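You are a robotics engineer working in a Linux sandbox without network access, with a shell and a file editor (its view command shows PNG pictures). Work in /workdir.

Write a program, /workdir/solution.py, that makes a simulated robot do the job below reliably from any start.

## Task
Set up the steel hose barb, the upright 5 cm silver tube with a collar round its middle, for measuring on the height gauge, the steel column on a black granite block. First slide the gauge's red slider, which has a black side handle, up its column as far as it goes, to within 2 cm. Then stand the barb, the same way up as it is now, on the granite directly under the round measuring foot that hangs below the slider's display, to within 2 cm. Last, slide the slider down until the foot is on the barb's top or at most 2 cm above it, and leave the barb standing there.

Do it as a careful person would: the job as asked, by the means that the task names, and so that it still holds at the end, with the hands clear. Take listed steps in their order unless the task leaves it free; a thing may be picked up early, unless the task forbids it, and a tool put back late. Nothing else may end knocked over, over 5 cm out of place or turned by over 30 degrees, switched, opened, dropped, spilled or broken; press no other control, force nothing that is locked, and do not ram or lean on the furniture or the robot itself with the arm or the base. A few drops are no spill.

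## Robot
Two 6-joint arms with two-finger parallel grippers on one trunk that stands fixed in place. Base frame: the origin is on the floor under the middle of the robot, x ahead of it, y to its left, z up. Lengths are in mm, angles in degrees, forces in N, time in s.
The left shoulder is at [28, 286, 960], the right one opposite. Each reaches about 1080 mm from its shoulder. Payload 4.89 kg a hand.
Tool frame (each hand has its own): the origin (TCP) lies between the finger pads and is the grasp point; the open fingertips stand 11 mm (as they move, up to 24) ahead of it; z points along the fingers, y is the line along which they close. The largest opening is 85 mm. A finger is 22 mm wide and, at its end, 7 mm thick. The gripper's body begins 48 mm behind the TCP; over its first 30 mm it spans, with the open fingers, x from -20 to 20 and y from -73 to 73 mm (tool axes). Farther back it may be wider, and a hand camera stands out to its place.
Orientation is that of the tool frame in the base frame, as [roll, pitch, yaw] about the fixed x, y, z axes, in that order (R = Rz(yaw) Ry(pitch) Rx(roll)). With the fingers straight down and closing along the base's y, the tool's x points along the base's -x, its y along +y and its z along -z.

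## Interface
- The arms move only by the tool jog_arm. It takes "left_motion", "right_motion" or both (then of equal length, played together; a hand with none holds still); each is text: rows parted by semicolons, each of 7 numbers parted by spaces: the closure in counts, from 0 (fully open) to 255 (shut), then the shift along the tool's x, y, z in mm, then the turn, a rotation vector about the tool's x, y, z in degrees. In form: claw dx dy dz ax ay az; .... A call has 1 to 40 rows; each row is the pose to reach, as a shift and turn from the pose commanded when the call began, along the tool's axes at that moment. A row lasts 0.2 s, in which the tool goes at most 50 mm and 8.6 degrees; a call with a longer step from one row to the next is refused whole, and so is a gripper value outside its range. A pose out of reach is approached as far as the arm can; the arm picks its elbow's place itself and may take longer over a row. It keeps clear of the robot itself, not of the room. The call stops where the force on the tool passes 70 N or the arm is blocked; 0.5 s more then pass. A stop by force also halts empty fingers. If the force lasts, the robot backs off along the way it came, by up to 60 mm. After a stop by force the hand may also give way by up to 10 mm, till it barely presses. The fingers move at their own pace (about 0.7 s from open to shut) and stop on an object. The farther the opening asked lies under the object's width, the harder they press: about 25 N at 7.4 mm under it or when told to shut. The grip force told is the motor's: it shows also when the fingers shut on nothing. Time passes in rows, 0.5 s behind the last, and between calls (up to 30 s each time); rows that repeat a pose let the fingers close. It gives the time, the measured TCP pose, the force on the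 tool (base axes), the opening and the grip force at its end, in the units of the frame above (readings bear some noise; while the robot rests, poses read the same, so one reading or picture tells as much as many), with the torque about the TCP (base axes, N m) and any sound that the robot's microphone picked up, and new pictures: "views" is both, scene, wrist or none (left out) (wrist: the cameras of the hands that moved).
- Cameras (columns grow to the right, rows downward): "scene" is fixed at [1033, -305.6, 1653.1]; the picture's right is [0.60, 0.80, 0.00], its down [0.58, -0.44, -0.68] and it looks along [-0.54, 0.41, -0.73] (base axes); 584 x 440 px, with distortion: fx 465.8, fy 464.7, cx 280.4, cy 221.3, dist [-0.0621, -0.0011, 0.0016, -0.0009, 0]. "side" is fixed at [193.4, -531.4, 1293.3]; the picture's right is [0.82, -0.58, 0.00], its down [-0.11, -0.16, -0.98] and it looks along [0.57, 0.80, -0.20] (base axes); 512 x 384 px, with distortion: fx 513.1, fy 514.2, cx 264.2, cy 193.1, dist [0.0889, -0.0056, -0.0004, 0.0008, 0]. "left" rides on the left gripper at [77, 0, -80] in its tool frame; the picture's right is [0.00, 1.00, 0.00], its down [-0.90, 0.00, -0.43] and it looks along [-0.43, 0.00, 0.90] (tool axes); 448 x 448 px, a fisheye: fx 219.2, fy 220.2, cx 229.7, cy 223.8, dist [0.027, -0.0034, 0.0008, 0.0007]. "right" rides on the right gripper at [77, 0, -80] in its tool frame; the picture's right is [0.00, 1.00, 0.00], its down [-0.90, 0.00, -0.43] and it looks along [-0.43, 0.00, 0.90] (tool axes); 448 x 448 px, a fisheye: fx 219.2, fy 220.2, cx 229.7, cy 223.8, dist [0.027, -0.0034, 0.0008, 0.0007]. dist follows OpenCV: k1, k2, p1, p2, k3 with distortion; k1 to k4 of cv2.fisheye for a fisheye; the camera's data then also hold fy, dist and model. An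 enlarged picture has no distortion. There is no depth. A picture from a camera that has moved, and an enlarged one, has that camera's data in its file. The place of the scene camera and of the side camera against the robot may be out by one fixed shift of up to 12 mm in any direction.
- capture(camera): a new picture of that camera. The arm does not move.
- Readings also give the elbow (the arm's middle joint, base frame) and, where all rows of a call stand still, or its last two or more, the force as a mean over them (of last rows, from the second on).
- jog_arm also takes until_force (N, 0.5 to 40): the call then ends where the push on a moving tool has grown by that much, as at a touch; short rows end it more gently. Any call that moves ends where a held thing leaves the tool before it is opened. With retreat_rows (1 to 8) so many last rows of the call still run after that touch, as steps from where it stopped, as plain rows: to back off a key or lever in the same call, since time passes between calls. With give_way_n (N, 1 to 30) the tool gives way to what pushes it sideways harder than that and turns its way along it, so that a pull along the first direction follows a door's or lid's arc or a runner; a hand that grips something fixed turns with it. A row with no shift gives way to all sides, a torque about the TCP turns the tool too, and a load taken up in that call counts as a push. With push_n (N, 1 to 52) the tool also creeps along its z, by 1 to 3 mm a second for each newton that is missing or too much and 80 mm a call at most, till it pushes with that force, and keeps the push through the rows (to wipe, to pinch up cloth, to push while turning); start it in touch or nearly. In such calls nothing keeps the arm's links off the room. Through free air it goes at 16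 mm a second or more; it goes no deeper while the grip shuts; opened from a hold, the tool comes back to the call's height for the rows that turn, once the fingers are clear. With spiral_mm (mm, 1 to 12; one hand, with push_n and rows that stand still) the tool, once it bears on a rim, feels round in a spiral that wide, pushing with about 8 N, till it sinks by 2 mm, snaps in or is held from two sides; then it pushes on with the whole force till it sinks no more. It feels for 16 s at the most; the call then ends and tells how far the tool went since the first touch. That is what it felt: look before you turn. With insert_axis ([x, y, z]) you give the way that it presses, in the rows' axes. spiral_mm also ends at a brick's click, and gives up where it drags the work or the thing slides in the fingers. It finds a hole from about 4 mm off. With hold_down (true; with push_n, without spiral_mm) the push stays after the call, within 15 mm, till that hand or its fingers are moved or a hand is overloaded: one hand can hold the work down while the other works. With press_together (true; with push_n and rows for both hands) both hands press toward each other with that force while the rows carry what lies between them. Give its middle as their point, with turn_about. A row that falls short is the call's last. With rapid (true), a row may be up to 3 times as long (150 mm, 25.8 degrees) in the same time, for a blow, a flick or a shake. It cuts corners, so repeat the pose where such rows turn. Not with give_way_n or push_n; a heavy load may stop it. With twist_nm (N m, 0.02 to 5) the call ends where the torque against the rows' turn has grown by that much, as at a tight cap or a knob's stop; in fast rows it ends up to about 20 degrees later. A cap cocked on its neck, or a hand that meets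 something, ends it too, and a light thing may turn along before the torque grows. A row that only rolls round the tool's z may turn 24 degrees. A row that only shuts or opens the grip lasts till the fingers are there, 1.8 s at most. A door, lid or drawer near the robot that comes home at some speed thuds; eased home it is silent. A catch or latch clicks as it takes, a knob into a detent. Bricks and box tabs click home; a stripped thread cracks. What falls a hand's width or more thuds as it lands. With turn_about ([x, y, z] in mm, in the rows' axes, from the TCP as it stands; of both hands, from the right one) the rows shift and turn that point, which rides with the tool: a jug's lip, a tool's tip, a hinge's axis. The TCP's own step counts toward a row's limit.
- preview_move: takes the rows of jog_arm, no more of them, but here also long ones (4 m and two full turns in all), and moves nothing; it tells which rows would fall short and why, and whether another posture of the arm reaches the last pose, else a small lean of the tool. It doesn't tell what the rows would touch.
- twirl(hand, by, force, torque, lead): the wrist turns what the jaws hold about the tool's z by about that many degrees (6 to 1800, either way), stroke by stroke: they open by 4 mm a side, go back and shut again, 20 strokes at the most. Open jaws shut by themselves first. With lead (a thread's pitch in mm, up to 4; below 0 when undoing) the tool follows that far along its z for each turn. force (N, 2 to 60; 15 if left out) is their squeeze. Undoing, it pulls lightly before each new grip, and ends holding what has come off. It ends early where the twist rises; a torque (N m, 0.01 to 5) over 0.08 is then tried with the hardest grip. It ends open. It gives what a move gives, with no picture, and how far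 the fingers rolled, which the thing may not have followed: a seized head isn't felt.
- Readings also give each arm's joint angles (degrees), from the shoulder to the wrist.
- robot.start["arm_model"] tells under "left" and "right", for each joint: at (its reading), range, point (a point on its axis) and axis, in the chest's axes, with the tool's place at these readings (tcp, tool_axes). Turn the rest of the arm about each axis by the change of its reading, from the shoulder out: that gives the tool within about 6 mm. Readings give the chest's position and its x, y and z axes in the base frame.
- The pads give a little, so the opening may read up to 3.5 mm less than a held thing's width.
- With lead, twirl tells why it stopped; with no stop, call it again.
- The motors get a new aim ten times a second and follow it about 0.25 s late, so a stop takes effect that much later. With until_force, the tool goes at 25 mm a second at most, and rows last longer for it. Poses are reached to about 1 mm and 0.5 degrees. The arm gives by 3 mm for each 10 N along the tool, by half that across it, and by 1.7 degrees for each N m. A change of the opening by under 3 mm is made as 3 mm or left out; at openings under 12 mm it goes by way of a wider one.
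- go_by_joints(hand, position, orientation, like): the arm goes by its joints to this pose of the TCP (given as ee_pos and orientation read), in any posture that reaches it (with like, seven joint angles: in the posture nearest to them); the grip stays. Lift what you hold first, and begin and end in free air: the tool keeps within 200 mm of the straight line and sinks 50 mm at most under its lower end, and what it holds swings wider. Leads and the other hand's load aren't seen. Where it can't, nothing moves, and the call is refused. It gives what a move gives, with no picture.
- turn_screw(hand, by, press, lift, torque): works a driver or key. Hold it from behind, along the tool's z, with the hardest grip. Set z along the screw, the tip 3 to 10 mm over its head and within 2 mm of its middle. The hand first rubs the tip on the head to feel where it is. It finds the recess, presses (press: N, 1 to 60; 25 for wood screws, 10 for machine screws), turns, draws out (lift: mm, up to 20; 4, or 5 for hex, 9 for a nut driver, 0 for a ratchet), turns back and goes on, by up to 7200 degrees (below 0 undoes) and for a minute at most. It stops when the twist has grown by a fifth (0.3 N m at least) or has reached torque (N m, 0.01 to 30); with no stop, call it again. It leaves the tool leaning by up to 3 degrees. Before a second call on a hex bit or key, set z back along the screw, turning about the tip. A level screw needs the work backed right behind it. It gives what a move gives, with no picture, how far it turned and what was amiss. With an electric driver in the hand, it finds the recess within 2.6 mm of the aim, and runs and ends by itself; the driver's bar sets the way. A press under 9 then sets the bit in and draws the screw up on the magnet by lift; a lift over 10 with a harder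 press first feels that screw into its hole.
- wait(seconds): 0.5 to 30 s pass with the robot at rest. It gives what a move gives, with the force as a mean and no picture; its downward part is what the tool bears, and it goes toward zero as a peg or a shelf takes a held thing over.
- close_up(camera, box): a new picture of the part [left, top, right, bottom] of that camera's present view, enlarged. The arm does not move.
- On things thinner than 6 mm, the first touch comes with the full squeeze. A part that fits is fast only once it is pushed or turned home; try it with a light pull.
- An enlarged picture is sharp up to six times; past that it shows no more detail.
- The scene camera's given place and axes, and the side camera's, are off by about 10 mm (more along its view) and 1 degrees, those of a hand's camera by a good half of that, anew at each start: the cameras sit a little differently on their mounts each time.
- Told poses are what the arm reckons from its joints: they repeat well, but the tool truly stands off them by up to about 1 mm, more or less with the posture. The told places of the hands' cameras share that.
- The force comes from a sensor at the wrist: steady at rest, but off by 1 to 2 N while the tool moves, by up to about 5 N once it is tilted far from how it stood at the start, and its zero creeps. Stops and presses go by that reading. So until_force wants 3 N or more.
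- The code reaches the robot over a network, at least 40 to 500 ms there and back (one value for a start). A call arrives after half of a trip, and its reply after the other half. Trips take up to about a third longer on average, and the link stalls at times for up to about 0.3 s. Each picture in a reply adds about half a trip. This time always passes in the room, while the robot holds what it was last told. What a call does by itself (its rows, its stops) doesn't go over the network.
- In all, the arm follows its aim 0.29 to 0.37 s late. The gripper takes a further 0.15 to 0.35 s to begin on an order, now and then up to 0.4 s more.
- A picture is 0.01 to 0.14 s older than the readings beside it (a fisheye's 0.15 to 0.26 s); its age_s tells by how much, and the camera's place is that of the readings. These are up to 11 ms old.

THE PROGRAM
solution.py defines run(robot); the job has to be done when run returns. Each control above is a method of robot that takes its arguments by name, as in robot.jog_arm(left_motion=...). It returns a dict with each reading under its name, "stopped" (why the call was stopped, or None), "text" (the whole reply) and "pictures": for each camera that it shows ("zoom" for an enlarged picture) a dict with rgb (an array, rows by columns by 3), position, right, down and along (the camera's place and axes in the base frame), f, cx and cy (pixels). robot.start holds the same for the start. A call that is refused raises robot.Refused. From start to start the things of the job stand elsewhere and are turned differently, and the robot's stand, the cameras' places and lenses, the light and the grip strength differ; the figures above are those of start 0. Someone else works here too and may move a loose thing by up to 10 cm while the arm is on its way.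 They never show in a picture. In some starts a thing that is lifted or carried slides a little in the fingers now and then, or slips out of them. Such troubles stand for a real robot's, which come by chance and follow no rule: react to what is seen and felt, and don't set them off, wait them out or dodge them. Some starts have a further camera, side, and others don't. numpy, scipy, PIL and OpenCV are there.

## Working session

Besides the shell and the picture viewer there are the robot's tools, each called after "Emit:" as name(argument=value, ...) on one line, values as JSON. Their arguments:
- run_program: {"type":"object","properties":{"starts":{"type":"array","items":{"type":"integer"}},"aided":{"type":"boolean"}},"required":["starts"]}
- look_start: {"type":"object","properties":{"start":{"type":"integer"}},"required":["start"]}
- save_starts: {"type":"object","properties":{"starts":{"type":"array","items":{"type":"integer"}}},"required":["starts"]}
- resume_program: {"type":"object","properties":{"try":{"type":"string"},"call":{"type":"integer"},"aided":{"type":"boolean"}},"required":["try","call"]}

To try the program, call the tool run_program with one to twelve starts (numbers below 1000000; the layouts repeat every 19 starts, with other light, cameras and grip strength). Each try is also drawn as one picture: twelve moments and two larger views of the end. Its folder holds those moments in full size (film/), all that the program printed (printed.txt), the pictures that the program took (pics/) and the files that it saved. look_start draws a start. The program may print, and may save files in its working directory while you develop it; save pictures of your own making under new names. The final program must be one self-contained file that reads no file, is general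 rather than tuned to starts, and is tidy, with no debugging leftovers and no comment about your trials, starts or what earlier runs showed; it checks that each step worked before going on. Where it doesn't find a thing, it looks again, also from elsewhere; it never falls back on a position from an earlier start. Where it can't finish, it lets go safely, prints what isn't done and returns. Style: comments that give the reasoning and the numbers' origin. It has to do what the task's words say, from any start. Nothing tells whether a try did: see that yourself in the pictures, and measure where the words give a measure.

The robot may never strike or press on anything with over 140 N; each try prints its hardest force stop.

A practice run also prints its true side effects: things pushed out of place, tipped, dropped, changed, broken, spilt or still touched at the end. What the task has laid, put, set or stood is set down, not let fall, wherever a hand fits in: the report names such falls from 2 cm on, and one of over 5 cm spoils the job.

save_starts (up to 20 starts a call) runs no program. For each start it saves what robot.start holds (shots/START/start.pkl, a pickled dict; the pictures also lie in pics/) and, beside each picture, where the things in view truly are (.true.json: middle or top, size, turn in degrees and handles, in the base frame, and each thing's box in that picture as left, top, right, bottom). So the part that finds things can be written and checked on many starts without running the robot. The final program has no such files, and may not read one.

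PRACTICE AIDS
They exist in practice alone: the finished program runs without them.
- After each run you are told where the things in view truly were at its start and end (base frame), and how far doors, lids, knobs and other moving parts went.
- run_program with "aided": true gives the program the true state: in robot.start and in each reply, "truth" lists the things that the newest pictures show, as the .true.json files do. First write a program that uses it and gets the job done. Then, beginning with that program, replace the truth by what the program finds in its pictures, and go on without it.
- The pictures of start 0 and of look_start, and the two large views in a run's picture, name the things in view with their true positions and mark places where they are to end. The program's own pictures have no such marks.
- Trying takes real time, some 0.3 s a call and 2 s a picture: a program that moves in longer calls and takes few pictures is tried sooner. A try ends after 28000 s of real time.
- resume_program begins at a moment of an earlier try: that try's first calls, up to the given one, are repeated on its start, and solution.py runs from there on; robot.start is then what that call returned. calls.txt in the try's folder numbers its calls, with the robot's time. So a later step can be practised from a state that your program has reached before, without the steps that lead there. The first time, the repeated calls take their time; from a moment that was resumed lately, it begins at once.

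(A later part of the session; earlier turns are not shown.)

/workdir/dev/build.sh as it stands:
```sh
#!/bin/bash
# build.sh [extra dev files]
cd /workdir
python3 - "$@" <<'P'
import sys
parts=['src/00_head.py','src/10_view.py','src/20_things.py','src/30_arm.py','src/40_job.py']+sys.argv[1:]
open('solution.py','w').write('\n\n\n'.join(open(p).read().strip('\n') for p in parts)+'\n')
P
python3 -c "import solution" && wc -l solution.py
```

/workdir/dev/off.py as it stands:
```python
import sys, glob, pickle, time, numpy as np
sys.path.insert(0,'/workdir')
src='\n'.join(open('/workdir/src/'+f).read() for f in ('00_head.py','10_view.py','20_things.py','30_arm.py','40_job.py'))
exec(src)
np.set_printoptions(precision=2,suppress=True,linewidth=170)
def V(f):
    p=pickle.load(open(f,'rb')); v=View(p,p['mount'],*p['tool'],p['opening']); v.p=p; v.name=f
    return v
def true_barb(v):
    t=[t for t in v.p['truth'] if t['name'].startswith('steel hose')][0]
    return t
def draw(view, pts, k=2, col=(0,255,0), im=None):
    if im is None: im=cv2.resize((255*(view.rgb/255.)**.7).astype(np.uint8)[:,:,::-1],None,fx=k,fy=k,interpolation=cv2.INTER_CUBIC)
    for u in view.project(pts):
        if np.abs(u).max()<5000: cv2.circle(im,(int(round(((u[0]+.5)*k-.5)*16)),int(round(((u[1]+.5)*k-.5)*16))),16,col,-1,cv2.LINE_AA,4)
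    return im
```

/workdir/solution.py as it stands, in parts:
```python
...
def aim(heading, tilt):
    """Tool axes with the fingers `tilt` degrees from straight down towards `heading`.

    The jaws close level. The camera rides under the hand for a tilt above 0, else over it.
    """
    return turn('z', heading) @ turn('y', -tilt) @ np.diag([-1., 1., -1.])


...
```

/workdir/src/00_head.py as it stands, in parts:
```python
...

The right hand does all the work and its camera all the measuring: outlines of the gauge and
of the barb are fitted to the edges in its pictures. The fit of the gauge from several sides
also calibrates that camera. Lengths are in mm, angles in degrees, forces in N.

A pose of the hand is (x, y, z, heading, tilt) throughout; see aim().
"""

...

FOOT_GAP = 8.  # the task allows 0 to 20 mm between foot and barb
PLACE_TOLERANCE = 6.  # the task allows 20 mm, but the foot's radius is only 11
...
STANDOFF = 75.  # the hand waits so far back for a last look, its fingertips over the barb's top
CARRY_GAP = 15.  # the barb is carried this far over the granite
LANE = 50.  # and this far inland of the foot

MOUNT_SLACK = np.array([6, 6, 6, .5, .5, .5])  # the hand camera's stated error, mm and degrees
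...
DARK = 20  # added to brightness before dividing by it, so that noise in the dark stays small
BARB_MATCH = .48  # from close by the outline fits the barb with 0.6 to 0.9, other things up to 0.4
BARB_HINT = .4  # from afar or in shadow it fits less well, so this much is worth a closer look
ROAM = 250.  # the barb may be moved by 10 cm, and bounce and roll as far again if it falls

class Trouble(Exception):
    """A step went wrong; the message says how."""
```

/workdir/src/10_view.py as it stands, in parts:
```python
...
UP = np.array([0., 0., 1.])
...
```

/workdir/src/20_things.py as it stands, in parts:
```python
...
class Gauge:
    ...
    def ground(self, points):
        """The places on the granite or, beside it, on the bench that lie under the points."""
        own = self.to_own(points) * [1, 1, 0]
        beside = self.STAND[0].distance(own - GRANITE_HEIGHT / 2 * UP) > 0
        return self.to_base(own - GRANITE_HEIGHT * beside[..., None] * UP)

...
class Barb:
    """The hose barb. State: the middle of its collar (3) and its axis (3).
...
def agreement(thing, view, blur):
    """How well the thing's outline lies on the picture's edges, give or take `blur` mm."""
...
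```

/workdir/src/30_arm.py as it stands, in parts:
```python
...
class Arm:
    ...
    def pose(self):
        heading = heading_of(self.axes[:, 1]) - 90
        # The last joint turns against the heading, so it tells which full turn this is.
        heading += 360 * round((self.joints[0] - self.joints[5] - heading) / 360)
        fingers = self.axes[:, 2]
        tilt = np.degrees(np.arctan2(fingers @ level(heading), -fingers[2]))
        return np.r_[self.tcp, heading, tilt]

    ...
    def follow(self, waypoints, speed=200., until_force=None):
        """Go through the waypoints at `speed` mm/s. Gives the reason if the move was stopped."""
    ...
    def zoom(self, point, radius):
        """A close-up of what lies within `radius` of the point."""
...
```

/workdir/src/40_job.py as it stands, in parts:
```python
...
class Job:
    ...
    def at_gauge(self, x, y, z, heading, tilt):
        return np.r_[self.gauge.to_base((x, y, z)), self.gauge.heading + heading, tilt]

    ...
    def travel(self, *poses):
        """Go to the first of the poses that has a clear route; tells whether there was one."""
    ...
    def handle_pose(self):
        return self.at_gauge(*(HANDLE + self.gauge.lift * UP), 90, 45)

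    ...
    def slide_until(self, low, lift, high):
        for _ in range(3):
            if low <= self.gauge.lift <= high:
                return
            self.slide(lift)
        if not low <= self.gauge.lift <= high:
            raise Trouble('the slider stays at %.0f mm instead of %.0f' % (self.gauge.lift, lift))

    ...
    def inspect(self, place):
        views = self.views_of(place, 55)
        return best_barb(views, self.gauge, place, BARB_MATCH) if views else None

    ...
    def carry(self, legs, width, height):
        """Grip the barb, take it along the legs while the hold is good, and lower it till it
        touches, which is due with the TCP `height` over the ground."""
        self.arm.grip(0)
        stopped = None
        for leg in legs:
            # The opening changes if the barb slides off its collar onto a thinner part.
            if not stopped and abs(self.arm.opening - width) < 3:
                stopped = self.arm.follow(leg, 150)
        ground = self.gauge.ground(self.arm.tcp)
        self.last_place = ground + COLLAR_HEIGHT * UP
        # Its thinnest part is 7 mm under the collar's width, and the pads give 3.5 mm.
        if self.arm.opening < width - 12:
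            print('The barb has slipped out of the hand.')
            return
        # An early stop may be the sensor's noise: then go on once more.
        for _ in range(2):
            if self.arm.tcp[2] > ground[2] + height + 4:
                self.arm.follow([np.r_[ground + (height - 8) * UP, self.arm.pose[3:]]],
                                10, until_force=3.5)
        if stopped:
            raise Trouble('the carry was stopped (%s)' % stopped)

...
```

```bash
cd /workdir; for s in 50 51 45; do echo == $s; grep -E "SABOT|RECOV|TROUBLE|PLAN|BEST|held thing left|grip 0 " runs/014_start$s/log.txt | python3 -c "
import sys,re
out=[]
for l in sys.stdin:
    l=re.sub(r' +',' ',l).replace('[ ','[')
    if 'PLAN' in l:
        a=[list(map(float,x.split())) for x in re.findall(r'\[([-\d. e+]+)\]',l)[:2]]; out.append('P(%.0f,%.0f,%.0f h%.0f t%.0f>h%.0f)'%(*a[0],a[1][3]))
    elif 'BEST' in l: m=re.search(r'\] (\d\.\d\d) ',l); out.append('b'+m[1]+('x' if 'None' in l else ''))
    elif 'grip 0' in l: out.append('w'+l.split()[4])
    elif 'held' in l: out.append('SLIP')
    elif 'SABOT' in l: out=['\n  ']; 
    elif 'RECOV' in l: print(*out,'OK',end=''); out=['\n  (pre)']
    else: out.append(l.strip())
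print()"; done
```

```text
== 50
w15.6 b0.63 b0.67 P(590,-376,890 h0 t40>h-0) w17.6 b0.75 OK
   b0.00x b0.70 b0.59 P(615,106,929 h105 t60>h-55) w18.0 b0.65 P(684,-270,886 h-58 t-50>h-0) w18.0 b0.81 OK
   b0.00x b0.29x b0.68 b0.61 P(640,89,929 h-15 t60>h-55) w18.0 b0.70 P(681,-269,886 h-54 t-50>h-0) w18.0 b0.75 OK
   b0.65 P(650,67,929 h139 t60>h90) w18.0 b0.69 P(679,-275,886 h-89 t-50>h-0) w18.0 b0.77 OK
   b0.71 P(642,105,929 h-16 t60>h-55) w18.0 b0.68 P(684,-268,886 h-53 t-50>h-0) w18.0 b0.78 OK
== 51
w15.5 b0.58 b0.79 P(719,-265,892 h0 t40>h-0) w17.7 b0.69 OK
   b0.00x b0.67 b0.64 P(629,148,929 h72 t60>h-55) w18.0 SLIP b0.46x b0.66 b0.72 P(695,-180,887 h-49 t-50>h-0) w18.0 SLIP b0.28x b0.73 b0.72 P(676,-152,887 h-54 t-50>h-0) w18.0 b0.78 OK
   b0.00x b0.77 b0.67 P(656,138,930 h70 t60>h-55) w18.0 b0.73 P(724,-218,886 h-55 t-50>h-0) w18.0 b0.74 OK
   b0.74 P(640,167,930 h5 t60>h-55) w18.0 b0.73 P(727,-216,887 h-48 t-50>h-0) w18.0 b0.77 OK
   b0.72 P(642,156,930 h67 t60>h-55) w18.0 b0.60 P(722,-220,887 h-63 t-50>h-0) w18.0 b0.80 OK
== 45
w15.7 b0.62 b0.77 P(565,-236,892 h0 t40>h0) w17.9 b0.74 OK
   b0.00x b0.69 b0.74 P(700,79,930 h49 t60>h45) w17.9 b0.77 P(769,-100,887 h39 t0>h-55) w17.6 b0.71 P(740,-267,887 h-57 t-50>h0) w17.9 b0.81 OK
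   b0.68 P(697,78,928 h52 t60>h0) w52.1 b0.81 P(769,-108,888 h-92 t-50>h0) b0.81 w17.9 b0.80 OK
   b0.52 P(704,97,930 h87 t60>h45) w17.9 b0.75 P(771,-98,887 h48 t0>h-55) w17.9 SLIP b0.71 P(720,-175,889 h-10 t-35>h0) b0.74 w17.9 SLIP b0.80 P(741,-189,888 h13 t0>h-55) w17.9 b0.75 P(776,-108,887 h-55 t-50>h0) w17.9 SLIP b0.41x b0.74 b0.81 P(768,-84,887 h-68 t-50>h0) w17.9 SLIP b0.78 P(703,-58,888 h161 t-50>h0) w17.9 b0.81 OK
   b0.75 P(695,109,930 h8 t60>h45) w17.9 SLIP b0.00x b0.83 b0.81 P(837,-26,886 h50 t20>h-135) w52.1 b0.73 P(738,-265,887 h-45 t-50>h0) b0.74 w17.9 SLIP b0.71 P(740,-264,887 h-46 t-50>h0) w17.9 b0.80 OK
```

```bash
cd /workdir; cat src/40_job.py | sed -n 1,200p
```

```text
# ---------------------------------------------------------------- the job

def low_on_pad(tilt, width):
    """Where between the pads (tool axes) a lying barb's middle goes: 7 mm over their lowest
    corner, which then stays 2 mm off the ground, and 5 mm in from their side."""
    x, slope = 6 * np.sign(tilt), np.radians(abs(tilt))
    return x, 0, fingertip(width) - (7 - (11 - abs(x)) * np.sin(slope)) / np.cos(slope)


class Job:
    """The steps of the job, and what is known of the gauge and the barb."""

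    def __init__(self, robot):
        self.arm, self.other_arm = Arm(robot, 'right'), Arm(robot, 'left')
        self.gauge = None
        self.last_place = None  # where the barb was last seen or let go
        self.undone = None

    # Moving about

    def at_gauge(self, x, y, z, heading, tilt):
        return np.r_[self.gauge.to_base((x, y, z)), self.gauge.heading + heading, tilt]

    def route(self, pose):
        """Clear waypoints to the pose: straight, in an arch, or round the gauge's front."""
        here, corner = self.arm.pose, self.at_gauge(-110, -220, 200, 20, 35)
        # Close beside the gauge the hand has no room to turn, so it may have to step away.
        away = here + np.r_[100 * level(heading_of(here[:3] - self.gauge.origin)), 0, 0]
        ways = ([pose], [corner, pose], [raised(here, 80), raised(pose, 80), pose],
                [raised(here, 80), corner, raised(pose, 80), pose], [away, corner, pose])
        # Take the first way with 15 mm to spare, else the roomiest that has 5: the arm
        # strays by about that much at full speed.
        best, most = None, 4
        for way in ways:
            room = np.floor(self.arm.room(way, self.gauge, self.arm.opening))
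            if room > most:
                best, most = way, room
            if most >= 15:
                break
        return best

    def travel(self, *poses):
        """Go to the first of the poses that has a clear route; tells whether there was one."""
        for pose in poses:
            if np.abs(pose - self.arm.pose).max() < 3:
                return True
            way = self.route(pose)
            if way:
                self.arm.move(way)
                return True
        return False

    def let_go(self, play, distance):
        """Open the hand, and draw it back from between what is around the fingers."""
        if self.arm.claw == SHUT:
            self.arm.grip(max(self.arm.opening, COLLAR_WIDTH) + play)
        way = [backed_off(self.arm.pose, distance)]
        if self.arm.room(way, self.gauge, self.arm.opening) >= 0:
            self.arm.follow(way, 80)

    # The gauge

    def find_gauge(self):
        """Find the gauge, and calibrate the camera on it."""
        slack = (30, 30, 30, 10, 30)
        for lookout in LOOKOUTS:
            self.arm.move([np.r_[self.arm.pose[:2], lookout[2], self.arm.pose[3:]], lookout])
            self.arm.mount[:] = 0
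            views = [self.arm.look()]
            fits = [refine(rough, views, (30, 20, 12, 6, 4), slack)
                    for rough in spot_gauge(views[0])]
            self.gauge = max(fits, key=lambda fit: agreement(fit, views[0], 1.5))
            if agreement(self.gauge, views[0], 1.5) < .6:
                continue
            # The camera's error turns with the hand and the gauge's does not: views with the
            # hand level, upright and sideways tell the two apart.
            for pose in AROUND_GAUGE:
                if self.travel(self.at_gauge(*pose), raised(self.at_gauge(*pose), 100)):
                    views.append(self.arm.zoom(self.gauge.to_base((30, 0, 40)), 140))
            self.gauge = refine(self.gauge, views, (25, 18, 12, 8, 5, 3, 2), slack, calibrate=True)
            if len(views) > 2 and min(agreement(self.gauge, view, .7) for view in views) > .5:
                return
        self.gauge = None
        raise Trouble('the height gauge was not found')

    def check_gauge(self):
        """Measure the gauge and its slider anew, from where the hand is."""
        view = self.arm.zoom(self.gauge.to_base((45, 0, self.gauge.lift / 2 + 45)), 140)
        self.gauge = refine(self.gauge, [view], (10, 6, 4, 2), (2, 2, .5, 1, 10))
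        if agreement(self.gauge, view, .7) < .5:
            self.gauge = None
            raise Trouble('the gauge or its slider is not where it should be')

    def handle_pose(self):
        return self.at_gauge(*(HANDLE + self.gauge.lift * UP), 90, 45)

    def slide(self, lift):
        """Move the slider by its handle to this lift, and measure where it stays."""
        if not self.travel(backed_off(self.handle_pose(), 110)):
            raise Trouble("there is no way to the slider's handle")
        self.arm.grip(HANDLE_WIDTH + PLAY)
        self.check_gauge()
        hold = self.handle_pose()
        self.arm.move([backed_off(hold, 50)])
        try:
            self.arm.move([hold], until_force=8)
            self.arm.grip(0)
            if abs(self.arm.opening - HANDLE_WIDTH) > 3:
                raise Trouble('the fingers missed the handle')
            # The slider's friction is under 10 N, so 15 N mean that something is in its way.
            self.arm.follow([raised(hold, min(lift, TRAVEL - 4) - self.gauge.lift)], until_force=15)
            if lift >= TRAVEL:  # creep on until the stop is felt
                self.arm.follow([raised(self.arm.pose, 15)], 6, until_force=6)
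            self.gauge.state[4] += self.arm.tcp[2] - hold[2]
        finally:
            self.let_go(PLAY, 110)
        self.check_gauge()

    def slide_until(self, low, lift, high):
        for _ in range(3):
            if low <= self.gauge.lift <= high:
                return
            self.slide(lift)
        if not low <= self.gauge.lift <= high:
            raise Trouble('the slider stays at %.0f mm instead of %.0f' % (self.gauge.lift, lift))

    # Finding the barb

    def views_of(self, place, radius):
        """Close-ups of the place from two sides: from one alone, a barb that lies pointing
        away looks much like a standing one."""
        views = []
        for heading in (0, 45, -45, 90):
            poses = [np.r_[place - back * level(heading) + up * UP, heading, tilt]
                     for back, up, tilt in ((40, 150, 30), (110, 110, 40))]
            poses = [pose for pose in poses if not self.gauge.hides(
                pose[:3] + aim(*pose[3:]) @ CAMERA, place[None])[0]]
            if len(views) < 2 and self.travel(*poses):
                views.append(self.arm.zoom(place, radius))
        return views

    def inspect(self, place):
        views = self.views_of(place, 55)
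        return best_barb(views, self.gauge, place, BARB_MATCH) if views else None

    def sightings(self, areas, radius):
        """Places where something looks like the barb from here, also when enlarged.

        Each area is a centre and the views of what lies within `radius` of it.
        """
        lookout, seen_before = self.arm.pose, self.last_place is not None
        # The barb stands until it has been handled, and it never gets far from where it was.
        for lying in (False, True) if seen_before else (False,):
            # Seen aslant, a close-up reaches farther than its radius.
            found = [(score, barb.collar) for centre, views in areas for score, barb in
                     likely_barbs(views, self.gauge, centre, 1.4 * radius, radius / 100, lying)
                     if not seen_before or np.linalg.norm(barb.collar - self.last_place) < ROAM]
            places = [place for _, place in found]
            for k in best_apart(places, [score for score, _ in found], 25, 4):
                self.travel(lookout)
                barb = best_barb([self.arm.zoom(places[k], 55)], self.gauge, places[k], BARB_HINT)
                if barb:
                    yield barb.collar

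    def places_to_try(self):
        """Where the barb may be: where it was, near there, or anywhere the lookouts show."""
        if self.last_place is not None:
            yield self.last_place
            views = self.views_of(self.last_place, 140)
            yield from self.sightings([(self.last_place, views)] if views else [], 140)
        for lookout in LOOKOUTS:
            if self.travel(lookout):
                centres = [self.gauge.ground(lookout[:3] + turn('z', lookout[3]) @ (ahead, left, 0))
                           for ahead in (110, 320) for left in (-260, -30, 200)]
                yield from self.sightings([(c, [self.arm.zoom(c, 165)]) for c in centres], 165)

    def find_barb(self):
        barb = next(filter(None, map(self.inspect, self.places_to_try())), None)
        if barb is None:
            raise Trouble('the barb was not found')
        self.last_place = barb.collar
        return barb

    def is_still_there(self, barb):
        """A quick look from where the hand is and, if that leaves a doubt, a thorough one."""
        if agreement(barb, self.arm.zoom(barb.collar, 45), .4) > .35:
            return True
        again = self.inspect(barb.collar)
        return bool(again) and np.linalg.norm(again.foot - barb.foot) < 3

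    def is_under_foot(self, barb):
        return barb.lean < 10 and np.linalg.norm(barb.foot - self.gauge.origin) < PLACE_TOLERANCE

    def sees_barb_under_foot(self, pose):
        """A look from this pose at the gauge, low enough to see in under the lowered foot."""
        goal = self.gauge.origin + COLLAR_HEIGHT * UP
        if not self.travel(self.at_gauge(*pose)):
            return False
        barb = best_barb([self.arm.zoom(goal, 55)], self.gauge, goal, BARB_HINT)
        return bool(barb) and self.is_under_foot(barb)
```

```bash
cd /workdir; python3 - <<'E'
def edit(p,pairs):
    s=open(p).read()
    for a,b in pairs:
        assert s.count(a)==1,(p,a,s.count(a))
        s=s.replace(a,b)
    open(p,'w').write(s)
edit('src/00_head.py',[
('''BARB_MATCH = .48  # from close by the outline fits the barb with 0.6 to 0.9, other things up to 0.4
BARB_HINT = .4  # from afar or in shadow it fits less well, so this much is worth a closer look
''','''
# An outline scores 0.6 to 0.9 on its own thing and, seen from two sides, up to 0.4 on others.
GAUGE_MATCH = .5
BARB_MATCH = .48
BARB_HINT = .4  # from afar or in shadow the barb scores less, so this is worth a closer look
'''),
('''FOOT_GAP = 8.  # the task allows 0 to 20 mm between foot and barb''','''FOOT_GAP = 8.  # the task allows 0 to 20 mm between foot and barb; the slider lags by 1 or 2'''),
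('''CARRY_GAP = 15.  # the barb is carried this far over the granite
LANE = 50.  # and this far inland of the foot
''','''CARRY_GAP = 15.  # over the granite: room for the barb to sag in the fingers, yet a short fall
LANE = 50.  # it is carried this far inland of the foot, away from the bench's front edge
'''),
])
edit('src/40_job.py',[
('''        here, corner = self.arm.pose, self.at_gauge(-110, -220, 200, 20, 35)
''','''        # At the corner the hand, 73 mm to each side, turns freely 145 mm from the granite.
        here, corner = self.arm.pose, self.at_gauge(-110, -220, 200, 20, 35)
'''),
('''        slack = (30, 30, 30, 10, 30)
''','''        slack = (30, 30, 30, 10, 30)  # a rough pose may be off by two steps of the search
'''),
('''views[0], 1.5) < .6:''','''views[0], 1.5) < GAUGE_MATCH:'''),
('''            if len(views) > 2 and min(agreement(self.gauge, view, .7) for view in views) > .5:
''','''            if len(views) > 2 and min(agreement(self.gauge, v, .7) for v in views) > GAUGE_MATCH:
'''),
('''        """Measure the gauge and its slider anew, from where the hand is."""
''','''        """Measure the slider anew from where the hand is, and the gauge, which stands loose."""
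'''),
('''view, .7) < .5:''','''view, .7) < GAUGE_MATCH:'''),
('''    def handle_pose(self):
''','''    def handle_pose(self):
        """From the handle's free end, tilted halfway: the palm then clears the column, and
        the camera the granite."""
'''),
('''    def slide_until(self, low, lift, high):
''','''    def slide_until(self, low, lift, high):
        """Slide towards the lift until the slider is seen to be between `low` and `high`."""
'''),
('''        for heading in (0, 45, -45, 90):
            poses''','''        for heading in (0, 45, -45, 90):
            # From either, the camera looks at the place from about 20 cm away.
            poses'''),
('''    def inspect(self, place):
''','''    def inspect(self, place):
        """The barb, if it is within 3 cm of the place; with its length that makes 55 mm."""
'''),
('''            if self.travel(lookout):
                centres''','''            if self.travel(lookout):
                # Six overlapping close-ups cover the bench ahead of the hand.
                centres'''),
('''        if agreement(barb, self.arm.zoom(barb.collar, 45), .4) > .35:
''','''        # Shifted by a millimetre or more, its outline scores 0.3 or less.
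        if agreement(barb, self.arm.zoom(barb.collar, 45), .4) > .35:
'''),
('''        # An early stop may be the sensor's noise: then go on once more.
        for _ in range(2):
            if self.arm.tcp[2] > ground[2] + height + 4:
                self.arm.follow([np.r_[ground + (height - 8) * UP, self.arm.pose[3:]]],
                                10, until_force=3.5)
''','''        # Aim below the bench, so that only a touch ends the way down. The sensor is off by up
        # to 2 N in motion, and an early stop may still be its noise: then go on once more.
        deepest = np.r_[ground[:2], self.gauge.bench + height - 8, self.arm.pose[3:]]
        for _ in range(2):
            if self.arm.tcp[2] > ground[2] + height + 4:
                self.arm.follow([deepest], 10, until_force=3.5)
'''),
])
E
sed -n 208,400p src/40_job.py; python3 - <<'E'
exec(open('/workdir/dev/off.py').read())
# check the claim on the shifted outline
v=V('/workdir/runs/012_start36/015_v.pkl'); b=Barb([820.6,-234.9,884.7,0,0,1])
print([(d,round(agreement(Barb(b.state+[0,d,0,0,0,0]),v,.4),2),round(agreement(Barb(b.state+[d,0,0,0,0,0]),v,.4),2)) for d in (0,1,2,3,5,8,12)])
E
```

```text
        return bool(barb) and self.is_under_foot(barb)

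    # Moving the barb

    def bare_spot(self):
        """The plainest of some places on the bench beside the gauge, to turn the barb on."""
        spots = self.gauge.ground(self.gauge.to_base(grid((LANE, 101), (-360, -199), 40, [0])))
        self.travel(self.at_gauge(20, -280, 200, 0, 20))
        view = self.arm.zoom(spots.mean(0), 165)
        around = spots[:, None] + grid((-70, 71), (-70, 71), 2, [0])
        edges = np.linalg.norm(sample(view.grain(1), view.project(around)), axis=2)
        return spots[np.where(edges > 0, edges, 1).mean(1).argmin()]

    def transfers(self, barb):
        """Ways to move the barb, best first: poses to take it and to put it down, and its width."""
        goal, facing = self.gauge.origin + COLLAR_HEIGHT * UP, self.gauge.heading
        if barb.lean < 45:
            # Held by the collar, the barb hangs near its middle and has the whole pad to
            # slide on. At a tilt of 40 the palm clears the foot and the camera the bench.
            for in_hand, heading in itertools.product(
                    ((-1, 0, 9), (-6, 0, 18)), (0, 20, -20, 45, -45, 70, 90, -90)):
                yield (pose_with(in_hand, barb.collar, heading, 40),
                       pose_with(in_hand, goal, facing, 40), COLLAR_WIDTH)
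            return
        # Taken from the side of its top, it stands once the hand has tilted by its lean.
        towards_top = heading_of(barb.axis)
        for tilt, swing in itertools.product((-50, -42, -35), (0, 360)):
            in_hand = low_on_pad(tilt, COLLAR_WIDTH)
            yield (pose_with(in_hand, barb.collar, towards_top + swing, tilt),
                   pose_with(in_hand, goal, facing, tilt + LYING_LEAN), COLLAR_WIDTH)
        # Without room for that, lay it out in the open first, best with its top away from
        # the gauge. Where it lies against the granite, the fingers only get at its two ends.
        # Closing up to 25 degrees askew, they turn it straight, and at a tilt of 60 they
        # reach under the slider; but over the bench the camera needs a tilt of 40 or less.
        spot = self.bare_spot() + COLLAR_WIDTH / 2 * UP
        across, ends = ((0, -55), (180, 90), (-180, 90)), ((90, 0), (-90, -135))
        for width, swings, skew in ((COLLAR_WIDTH, across, 0), (BARB_HEIGHT, ends, 0),
                                    (COLLAR_WIDTH, across, 25), (COLLAR_WIDTH, across, -25)):
            for tilt, (swing, best) in itertools.product((0, 20, -20, 40, -40, 60), swings):
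                in_hand = low_on_pad(tilt, width)
                for heading in (best, 45):
                    yield (pose_with(in_hand, barb.collar, towards_top + swing + skew, tilt),
                           pose_with(in_hand, spot, facing + heading, min(tilt, 40)), width)

    def carries(self, take, put):
        """Ways from one pose to just over the other, high enough to pass over the granite.

        Each is in two legs, so that the hold can be checked before the barb comes in.
        """
        def spot(x, y, like):
            return np.r_[self.gauge.to_base((x, y, 0))[:2], height, like[3:]]

        below = self.gauge.origin[2] - self.gauge.ground(put[:3])[2]
        height = put[2] + below + CARRY_GAP
        arrival = [raised(put, below + CARRY_GAP), raised(put, CARRY_GAP)]
        x, y, _ = self.gauge.to_own(take[:3])
        # The bench may end just in front of the gauge. So climb inland, where the barb stays
        # on the bench if it falls, and come in from the granite's side.
        inland = max(x, LANE) if abs(y) > 120 else x
        climb = [raised(take, 6), spot(inland, y, take)]
        if abs(y) > 120 and below < 1:
            entry = [spot(0, -80, put), *arrival]
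            yield [*climb, spot(inland, y, put), spot(LANE, -170, put)], entry
            yield [*climb, spot(LANE, -170, put)], entry
        yield climb, arrival
        for aside in (LANE, -40):
            yield [*climb, spot(aside, -200, take), spot(aside, -200, put)], arrival

    def plan(self, barb):
        """The first transfer that is clear, with its carry and the opening to come in with."""
        def clear(waypoints, opening):
            return self.arm.room(waypoints, self.gauge, opening) >= 0

        for take, put, width in self.transfers(barb):
            way = self.route(backed_off(take, STANDOFF))
            for opening in (width + PLAY, width + PLAY / 2):
                if way and clear([*way, take], opening):
                    for legs in self.carries(take, put):
                        if clear([*way, take, *legs[0], *legs[1], put,
                                  backed_off(put, STANDOFF)], width):
                            return take, put, width, legs, opening
        raise Trouble('there is no way to take the barb where it is')

    def move_barb(self, barb):
        """Make one move with the barb; only a new look can tell where it then is."""
        take, put, width, legs, opening = self.plan(barb)
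        standoff = backed_off(take, STANDOFF)
        self.travel(standoff)
        if not self.is_still_there(barb):
            print('The barb is no longer where it was.')
            return
        if not self.travel(standoff):
            raise Trouble('there is no way back to the barb')
        self.arm.grip(opening)
        try:
            self.arm.move([take], until_force=5)
            self.carry(legs, width, put[2] - self.gauge.ground(put[:3])[2])
        finally:
            self.let_go(opening - width, STANDOFF)

    def carry(self, legs, width, height):
        """Grip the barb, take it along the legs while the hold is good, and lower it till it
        touches, which is due with the TCP `height` over the ground."""
        self.arm.grip(0)
        stopped = None
        for leg in legs:
            # The opening changes if the barb slides off its collar onto a thinner part.
            if not stopped and abs(self.arm.opening - width) < 3:
                stopped = self.arm.follow(leg, 150)
        ground = self.gauge.ground(self.arm.tcp)
        self.last_place = ground + COLLAR_HEIGHT * UP
        # Its thinnest part is 7 mm under the collar's width, and the pads give 3.5 mm.
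        if self.arm.opening < width - 12:
            print('The barb has slipped out of the hand.')
            return
        # Aim below the bench, so that only a touch ends the way down. The sensor is off by up
        # to 2 N in motion, and an early stop may still be its noise: then go on once more.
        deepest = np.r_[ground[:2], self.gauge.bench + height - 8, self.arm.pose[3:]]
        for _ in range(2):
            if self.arm.tcp[2] > ground[2] + height + 4:
                self.arm.follow([deepest], 10, until_force=3.5)
        if stopped:
            raise Trouble('the carry was stopped (%s)' % stopped)

    def stand_barb(self):
        """Move the barb until it is seen standing under the foot."""
        for _ in range(MOVES):
            barb = self.find_barb()
            if self.is_under_foot(barb):
                return
            self.move_barb(barb)
        raise Trouble('the barb does not stay standing under the foot')

    # The whole

    def work(self):
        """Do the job. Each step first looks how things are, so this also takes it up again."""
        self.undone = 'raising the slider, standing the barb and lowering the slider'
        self.other_arm.follow([np.r_[PARKING, self.other_arm.pose[3:]]])
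        if self.gauge is None:
            self.find_gauge()
        self.slide_until(TRAVEL - 6, TRAVEL, np.inf)

        self.undone = 'standing the barb and lowering the slider'
        self.stand_barb()

        self.undone = 'lowering the slider onto the standing barb'
        self.slide_until(BARB_HEIGHT + 3, BARB_HEIGHT + FOOT_GAP, BARB_HEIGHT + 14)
        if not any(map(self.sees_barb_under_foot, AROUND_GAUGE)):
            raise Trouble('the barb is no longer under the foot')


def run(robot):
    job = Job(robot)
    for _ in range(ATTEMPTS):
        try:
            job.work()
        except (Trouble, robot.Refused) as trouble:
            print('Trouble: %s.' % trouble)
        else:
            print('Done: the barb stands under the foot, %.0f mm below it.'
                  % (job.gauge.lift - BARB_HEIGHT))
            return
    print('Not done: %s.' % job.undone)
[(0, np.float64(0.71), np.float64(0.71)), (1, np.float64(0.34), np.float64(0.68)), (2, np.float64(0.24), np.float64(0.58)), (3, np.float64(0.18), np.float64(0.48)), (5, np.float64(0.06), np.float64(0.38)), (8, np.float64(0.02), np.float64(0.3)), (12, np.float64(0.1), np.float64(0.23))]
```

```bash
cd /workdir; python3 - <<'E'
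def edit(p,pairs):
    s=open(p).read()
    for a,b in pairs:
        assert s.count(a)==1,(p,a,s.count(a))
        s=s.replace(a,b)
    open(p,'w').write(s)
s=open('src/40_job.py').read()
old=s[s.index("        # Its thinnest part is 7 mm"):s.index("        if stopped:\n            raise Trouble('the carry")]
edit('src/40_job.py',[
("# Shifted by a millimetre or more, its outline scores 0.3 or less.","# Shifted by 2 mm sideways or 8 mm in depth, its outline scores 0.3 or less."),
(old,'''        # Aim below the bench, so that only a touch ends the way down. The sensor is off by up
        # to 2 N in motion, and an early stop may still be its noise: then go on once more.
        deepest = np.r_[ground[:2], self.gauge.bench + height - 8, self.arm.pose[3:]]
        for _ in range(2):
            # The barb's thinnest part is 7.4 mm under the collar's width; the pads give 3.5.
            if self.arm.opening < width - 12:
                print('The barb has got away from the fingers.')
                return
            if self.arm.tcp[2] > ground[2] + height + 4:
                self.arm.follow([deepest], 10, until_force=3.5)
'''),
('''        """The plainest of some places on the bench beside the gauge, to turn the barb on."""
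''','''        """The plainest of some places on the bench beside the gauge, to turn the barb on.

        They lie 125 mm or more from the granite, and the hand needs 70 mm around them.
        """
'''),
('''        """A look from this pose at the gauge, low enough to see in under the lowered foot."""''',
 '''        """Look from this pose (gauge frame), far enough off to see in under the lowered foot."""'''),
])
edit('src/00_head.py',[
('''The right hand does all the work and its camera all the measuring: outlines of the gauge and
of the barb are fitted to the edges in its pictures. The fit of the gauge from several sides
also calibrates that camera. Lengths are in mm, angles in degrees, forces in N.

A pose of the hand is (x, y, z, heading, tilt) throughout; see aim().
''','''Raise the slider to its stop, stand the barb under the foot, and lower the slider again. Each
step is checked by eye; a barb that has moved or fallen is looked for and stood up again.

The right hand does all the work and its camera all the measuring: outlines of the gauge and
of the barb are fitted to the edges in its pictures. The fit of the gauge from several sides
also calibrates that camera.

Lengths are in mm, angles in degrees, forces in N. A pose of the hand is (x, y, z, heading,
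tilt) throughout; see aim().
'''),
])
E
dev/build.sh; awk 'length>100{print FILENAME": "FNR": "length}' solution.py; grep -n "open(\|pickle\|truth\|log(" solution.py; cp solution.py dev/candidate1.py
```

```text
1114 solution.py
215:            dy, dx = np.gradient(np.log(image + DARK), axis=(0, 1))
```

Emit:
run_program(starts=[114,115,116,117,118,119,120,121,122,123])

```text
start 114: the program ran to its end; ended at 122 s after 58 calls; force stops 0; side effects: none; picture: runs/015_start114/film.png
truly, at the start (base frame, mm): slider of the height gauge middle [729.0, 148.0, 989.0], slid to 13.9 (shut 140.0, open 0.0); steel hose barb middle [844.0, -36.0, 886.0], turned -175.0 degrees; granite under the gauge's foot top [680.0, 150.0, 905.0], turned -90.0 degrees
truly, at the end (base frame, mm): slider of the height gauge middle [729.0, 148.0, 1034.0], slid to 59.0 (shut 140.0, open 0.0); steel hose barb middle [680.0, 150.0, 931.0], turned -171.0 degrees; granite under the gauge's foot top [680.0, 150.0, 905.0], turned -90.0 degrees; on key of the height gauge middle [664.0, 150.0, 1018.0], slid to -0.0 (shut 0.0, open 2.0); height gauge middle [710.0, 150.0, 1007.0], turned -90.0 degrees; steel lock nut middle [886.0, -62.0, 862.0], turned -179.0 degrees; bronze bush middle [883.0, -90.0, 865.0], turned -90.0 degrees
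truly, parts that move: slider of the height gauge slides from 140 (shut) to 0 (open) mm: 13.9 at the start, 13.8 to 140 on the way, 59 at the end; on key of the height gauge slides from 0 (shut) to 2 (open) mm: -0 at the start, -0 to -0 on the way, -0 at the end; parts scale tare button slides from 0 (shut) to 2 (open) mm: -0 at the start, -0 to -0 on the way, -0 at the end; arm of the inspection lamp turns from 0 (shut) to 70 (open) degrees: 0 at the start, 0 to 0 on the way, 0 at the end
Done: the barb stands under the foot, 8 mm below it.

start 115: the program ran to its end; ended at 135 s after 58 calls; force stops 0; side effects: none; picture: runs/015_start115/film.png
truly, at the start (base frame, mm): slider of the height gauge middle [729.0, 148.0, 989.0], slid to 13.9 (shut 140.0, open 0.0); steel hose barb middle [884.0, -173.0, 886.0], turned -32.0 degrees; granite under the gauge's foot top [680.0, 150.0, 905.0], turned -90.0 degrees; on key of the height gauge middle [664.0, 150.0, 973.0], slid to -0.0 (shut 0.0, open 2.0)
truly, at the end (base frame, mm): slider of the height gauge middle [730.0, 148.0, 1036.0], slid to 61.0 (shut 140.0, open 0.0); steel hose barb middle [680.0, 150.0, 931.0], turned -32.0 degrees; granite under the gauge's foot top [680.0, 150.0, 905.0], turned -90.0 degrees; on key of the height gauge middle [665.0, 150.0, 1020.0], slid to -0.0 (shut 0.0, open 2.0); height gauge middle [710.0, 150.0, 1007.0], turned -90.0 degrees; parts scale tare button middle [839.0, 210.0, 879.0], slid to -0.0 (shut 0.0, open 2.0); steel lock nut middle [886.0, -62.0, 862.0], turned -179.0 degrees; bronze bush middle [883.0, -90.0, 865.0], turned -90.0 degrees
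truly, parts that move: slider of the height gauge slides from 140 (shut) to 0 (open) mm: 13.9 at the start, 13.7 to 140 on the way, 61 at the end; on key of the height gauge slides from 0 (shut) to 2 (open) mm: -0 at the start, -0 to -0 on the way, -0 at the end; parts scale tare button slides from 0 (shut) to 2 (open) mm: -0 at the start, -0 to -0 on the way, -0 at the end; arm of the inspection lamp turns from 0 (shut) to 70 (open) degrees: 0 at the start, 0 to 0 on the way, 0 at the end
Done: the barb stands under the foot, 10 mm below it.

start 116: the program ran to its end; ended at 118 s after 58 calls; force stops 0; side effects: none; picture: runs/015_start116/film.png
truly, at the start (base frame, mm): slider of the height gauge middle [679.0, 148.0, 989.0], slid to 13.9 (shut 140.0, open 0.0); steel hose barb middle [699.0, -373.0, 886.0], turned 58.0 degrees; granite under the gauge's foot top [630.0, 150.0, 905.0], turned -90.0 degrees; on key of the height gauge middle [614.0, 150.0, 973.0], slid to -0.0 (shut 0.0, open 2.0)
truly, at the end (base frame, mm): slider of the height gauge middle [680.0, 148.0, 1036.0], slid to 60.8 (shut 140.0, open 0.0); steel hose barb middle [631.0, 150.0, 931.0], turned 58.0 degrees; granite under the gauge's foot top [630.0, 150.0, 905.0], turned -90.0 degrees; on key of the height gauge middle [615.0, 150.0, 1020.0], slid to -0.0 (shut 0.0, open 2.0); height gauge middle [660.0, 150.0, 1007.0], turned -90.0 degrees; parts scale tare button middle [789.0, 210.0, 879.0], slid to -0.0 (shut 0.0, open 2.0); steel lock nut middle [836.0, -62.0, 862.0], turned -179.0 degrees; bronze bush middle [833.0, -90.0, 865.0], turned -90.0 degrees
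truly, parts that move: slider of the height gauge slides from 140 (shut) to 0 (open) mm: 13.9 at the start, 13.7 to 140 on the way, 60.8 at the end; on key of the height gauge slides from 0 (shut) to 2 (open) mm: -0 at the start, -0 to -0 on the way, -0 at the end; parts scale tare button slides from 0 (shut) to 2 (open) mm: -0 at the start, -0 to -0 on the way, -0 at the end; arm of the inspection lamp turns from 0 (shut) to 70 (open) degrees: 0 at the start, 0 to 0 on the way, 0 at the end; zero key of the tester slides from 0 (shut) to 2 (open) mm: -0 at the start, -0 to -0 on the way, -0 at the end; lid of the ink pad turns from 0 (shut) to 180 (open) degrees: 180 at the start, 180 to 180 on the way, 180 at the end
Done: the barb stands under the foot, 10 mm below it.

start 117: the program ran to its end; ended at 198 s after 81 calls; force stops 0; side effects: none; picture: runs/015_start117/film.png
truly, at the start (base frame, mm): slider of the height gauge middle [679.0, 148.0, 989.0], slid to 13.9 (shut 140.0, open 0.0); steel hose barb middle [683.0, -233.0, 886.0], turned -31.0 degrees; granite under the gauge's foot top [630.0, 150.0, 905.0], turned -90.0 degrees; on key of the height gauge middle [614.0, 150.0, 973.0], slid to -0.0 (shut 0.0, open 2.0)
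truly, at the end (base frame, mm): slider of the height gauge middle [680.0, 148.0, 1036.0], slid to 60.8 (shut 140.0, open 0.0); steel hose barb middle [631.0, 150.0, 931.0], turned -153.0 degrees; granite under the gauge's foot top [630.0, 150.0, 905.0], turned -90.0 degrees; on key of the height gauge middle [615.0, 150.0, 1020.0], slid to -0.0 (shut 0.0, open 2.0); height gauge middle [660.0, 150.0, 1007.0], turned -90.0 degrees; parts scale tare button middle [789.0, 210.0, 879.0], slid to -0.0 (shut 0.0, open 2.0); bronze bush middle [833.0, -90.0, 865.0], turned -90.0 degrees
truly, parts that move: slider of the height gauge slides from 140 (shut) to 0 (open) mm: 13.9 at the start, 13.6 to 140 on the way, 60.8 at the end; on key of the height gauge slides from 0 (shut) to 2 (open) mm: -0 at the start, -0 to -0 on the way, -0 at the end; parts scale tare button slides from 0 (shut) to 2 (open) mm: -0 at the start, -0 to -0 on the way, -0 at the end; arm of the inspection lamp turns from 0 (shut) to 70 (open) degrees: 0 at the start, 0 to 0 on the way, 0 at the end
The barb has got away from the fingers.
Done: the barb stands under the foot, 10 mm below it.

start 118: the program ran to its end; ended at 123 s after 58 calls; force stops 0; side effects: none; picture: runs/015_start118/film.png
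truly, at the start (base frame, mm): slider of the height gauge middle [729.0, 198.0, 989.0], slid to 13.9 (shut 140.0, open 0.0); steel hose barb middle [633.0, -79.0, 886.0], turned 49.0 degrees; granite under the gauge's foot top [680.0, 200.0, 905.0], turned -90.0 degrees
truly, at the end (base frame, mm): slider of the height gauge middle [729.0, 198.0, 1035.0], slid to 59.4 (shut 140.0, open 0.0); steel hose barb middle [680.0, 200.0, 931.0], turned 49.0 degrees; granite under the gauge's foot top [680.0, 200.0, 905.0], turned -90.0 degrees; on key of the height gauge middle [665.0, 200.0, 1018.0], slid to -0.0 (shut 0.0, open 2.0); height gauge middle [710.0, 200.0, 1007.0], turned -90.0 degrees; parts scale tare button middle [839.0, 260.0, 879.0], slid to -0.0 (shut 0.0, open 2.0)
truly, parts that move: slider of the height gauge slides from 140 (shut) to 0 (open) mm: 13.9 at the start, 13.7 to 140 on the way, 59.4 at the end; on key of the height gauge slides from 0 (shut) to 2 (open) mm: -0 at the start, -0 to -0 on the way, -0 at the end; parts scale tare button slides from 0 (shut) to 2 (open) mm: -0 at the start, -0 to -0 on the way, -0 at the end; arm of the inspection lamp turns from 0 (shut) to 70 (open) degrees: 0 at the start, 0 to 0 on the way, 0 at the end
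Done: the barb stands under the foot, 9 mm below it.

start 119: the program ran to its end; ended at 107 s after 58 calls; force stops 0; side effects: none; picture: runs/015_start119/film.png
truly, at the start (base frame, mm): slider of the height gauge middle [729.0, 148.0, 989.0], slid to 13.9 (shut 140.0, open 0.0); steel hose barb middle [560.0, -95.0, 886.0], turned -78.0 degrees; granite under the gauge's foot top [680.0, 150.0, 905.0], turned -90.0 degrees; on key of the height gauge middle [664.0, 150.0, 973.0], slid to -0.0 (shut 0.0, open 2.0)
truly, at the end (base frame, mm): slider of the height gauge middle [730.0, 148.0, 1037.0], slid to 61.9 (shut 140.0, open 0.0); steel hose barb middle [681.0, 150.0, 931.0], turned -75.0 degrees; granite under the gauge's foot top [680.0, 150.0, 905.0], turned -90.0 degrees; on key of the height gauge middle [665.0, 150.0, 1021.0], slid to -0.0 (shut 0.0, open 2.0); height gauge middle [710.0, 150.0, 1007.0], turned -90.0 degrees; parts scale tare button middle [839.0, 210.0, 879.0], slid to -0.0 (shut 0.0, open 2.0); steel lock nut middle [886.0, -62.0, 862.0], turned -179.0 degrees; bronze bush middle [883.0, -90.0, 865.0], turned -90.0 degrees
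truly, parts that move: slider of the height gauge slides from 140 (shut) to 0 (open) mm: 13.9 at the start, 13.7 to 140 on the way, 61.9 at the end; on key of the height gauge slides from 0 (shut) to 2 (open) mm: -0 at the start, -0 to -0 on the way, -0 at the end; parts scale tare button slides from 0 (shut) to 2 (open) mm: -0 at the start, -0 to -0 on the way, -0 at the end; arm of the inspection lamp turns from 0 (shut) to 70 (open) degrees: 0 at the start, 0 to 0 on the way, 0 at the end
Done: the barb stands under the foot, 11 mm below it.

start 120: the program ran to its end; ended at 126 s after 58 calls; force stops 0; side effects: none; picture: runs/015_start120/film.png
truly, at the start (base frame, mm): slider of the height gauge middle [679.0, 148.0, 989.0], slid to 13.9 (shut 140.0, open 0.0); steel hose barb middle [529.0, -90.0, 886.0], turned 119.0 degrees; granite under the gauge's foot top [630.0, 150.0, 905.0], turned -90.0 degrees; on key of the height gauge middle [614.0, 150.0, 973.0], slid to -0.0 (shut 0.0, open 2.0); height gauge middle [660.0, 150.0, 1007.0], turned -90.0 degrees
truly, at the end (base frame, mm): slider of the height gauge middle [679.0, 148.0, 1037.0], slid to 61.5 (shut 140.0, open 0.0); steel hose barb middle [630.0, 150.0, 931.0], turned 119.0 degrees; granite under the gauge's foot top [630.0, 150.0, 905.0], turned -90.0 degrees; on key of the height gauge middle [615.0, 150.0, 1020.0], slid to -0.0 (shut 0.0, open 2.0); height gauge middle [660.0, 150.0, 1007.0], turned -90.0 degrees; parts scale tare button middle [789.0, 210.0, 879.0], slid to -0.0 (shut 0.0, open 2.0); steel lock nut middle [836.0, -62.0, 862.0], turned -179.0 degrees; bronze bush middle [833.0, -90.0, 865.0], turned -90.0 degrees
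truly, parts that move: slider of the height gauge slides from 140 (shut) to 0 (open) mm: 13.9 at the start, 13.7 to 140 on the way, 61.5 at the end; on key of the height gauge slides from 0 (shut) to 2 (open) mm: -0 at the start, -0 to -0 on the way, -0 at the end; parts scale tare button slides from 0 (shut) to 2 (open) mm: -0 at the start, -0 to -0 on the way, -0 at the end; arm of the inspection lamp turns from 0 (shut) to 70 (open) degrees: 0 at the start, 0 to 0 on the way, 0 at the end
Done: the barb stands under the foot, 10 mm below it.

start 121: the program ran to its end; ended at 135 s after 58 calls; force stops 0; side effects: none; picture: runs/015_start121/film.png
truly, at the start (base frame, mm): slider of the height gauge middle [729.0, 98.0, 989.0], slid to 13.9 (shut 140.0, open 0.0); steel hose barb middle [572.0, -237.0, 886.0], turned -83.0 degrees; granite under the gauge's foot top [680.0, 100.0, 905.0], turned -90.0 degrees
truly, at the end (base frame, mm): slider of the height gauge middle [729.0, 98.0, 1035.0], slid to 59.1 (shut 140.0, open 0.0); steel hose barb middle [681.0, 100.0, 931.0], turned -83.0 degrees; granite under the gauge's foot top [680.0, 100.0, 905.0], turned -90.0 degrees; on key of the height gauge middle [664.0, 100.0, 1018.0], slid to -0.0 (shut 0.0, open 2.0); height gauge middle [710.0, 100.0, 1007.0], turned -90.0 degrees; parts scale tare button middle [839.0, 160.0, 879.0], slid to -0.0 (shut 0.0, open 2.0)
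truly, parts that move: slider of the height gauge slides from 140 (shut) to 0 (open) mm: 13.9 at the start, 13.6 to 140 on the way, 59.1 at the end; on key of the height gauge slides from 0 (shut) to 2 (open) mm: -0 at the start, -0 to -0 on the way, -0 at the end; parts scale tare button slides from 0 (shut) to 2 (open) mm: -0 at the start, -0 to -0 on the way, -0 at the end; arm of the inspection lamp turns from 0 (shut) to 70 (open) degrees: 0 at the start, 0 to 0 on the way, 0 at the end
Done: the barb stands under the foot, 8 mm below it.

start 122: the program ran to its end; ended at 114 s after 58 calls; force stops 0; side effects: none; picture: runs/015_start122/film.png
truly, at the start (base frame, mm): slider of the height gauge middle [729.0, 98.0, 989.0], slid to 13.9 (shut 140.0, open 0.0); steel hose barb middle [806.0, -96.0, 886.0], turned 91.0 degrees; granite under the gauge's foot top [680.0, 100.0, 905.0], turned -90.0 degrees; on key of the height gauge middle [664.0, 100.0, 973.0], slid to -0.0 (shut 0.0, open 2.0)
truly, at the end (base frame, mm): slider of the height gauge middle [729.0, 97.0, 1036.0], slid to 60.2 (shut 140.0, open 0.0); steel hose barb middle [680.0, 101.0, 931.0], turned 91.0 degrees; granite under the gauge's foot top [680.0, 100.0, 905.0], turned -90.0 degrees; on key of the height gauge middle [664.0, 100.0, 1019.0], slid to -0.0 (shut 0.0, open 2.0); height gauge middle [710.0, 100.0, 1007.0], turned -90.0 degrees
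truly, parts that move: slider of the height gauge slides from 140 (shut) to 0 (open) mm: 13.9 at the start, 13.7 to 140 on the way, 60.2 at the end; on key of the height gauge slides from 0 (shut) to 2 (open) mm: -0 at the start, -0 to -0 on the way, -0 at the end; parts scale tare button slides from 0 (shut) to 2 (open) mm: -0 at the start, -0 to -0 on the way, -0 at the end; arm of the inspection lamp turns from 0 (shut) to 70 (open) degrees: 0 at the start, 0 to 0 on the way, 0 at the end
Done: the barb stands under the foot, 9 mm below it.

start 123: the program ran to its end; ended at 137 s after 58 calls; force stops 0; side effects: none; picture: runs/015_start123/film.png
truly, at the start (base frame, mm): slider of the height gauge middle [679.0, 198.0, 989.0], slid to 13.9 (shut 140.0, open 0.0); steel hose barb middle [790.0, 30.0, 886.0], turned -30.0 degrees; granite under the gauge's foot top [630.0, 200.0, 905.0], turned -90.0 degrees; on key of the height gauge middle [614.0, 200.0, 973.0], slid to -0.0 (shut 0.0, open 2.0)
truly, at the end (base frame, mm): slider of the height gauge middle [679.0, 198.0, 1035.0], slid to 59.3 (shut 140.0, open 0.0); steel hose barb middle [631.0, 200.0, 931.0], turned -30.0 degrees; granite under the gauge's foot top [630.0, 200.0, 905.0], turned -90.0 degrees; on key of the height gauge middle [615.0, 200.0, 1018.0], slid to -0.0 (shut 0.0, open 2.0); height gauge middle [660.0, 200.0, 1007.0], turned -90.0 degrees
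truly, parts that move: slider of the height gauge slides from 140 (shut) to 0 (open) mm: 13.9 at the start, 13.8 to 140 on the way, 59.3 at the end; on key of the height gauge slides from 0 (shut) to 2 (open) mm: -0 at the start, -0 to -0 on the way, -0 at the end; parts scale tare button slides from 0 (shut) to 2 (open) mm: -0 at the start, -0 to -0 on the way, -0 at the end; arm of the inspection lamp turns from 0 (shut) to 70 (open) degrees: 0 at the start, 0 to 0 on the way, 0 at the end
Done: the barb stands under the foot, 8 mm below it.
```

```bash
cd /workdir && cmp solution.py dev/candidate1.py && wc -l solution.py && ls runs | tail -15
```

```text
1114 solution.py
013_start44
013_start56
014_start45
014_start50
014_start51
015_start114
015_start115
015_start116
015_start117
015_start118
015_start119
015_start120
015_start121
015_start122
015_start123
```

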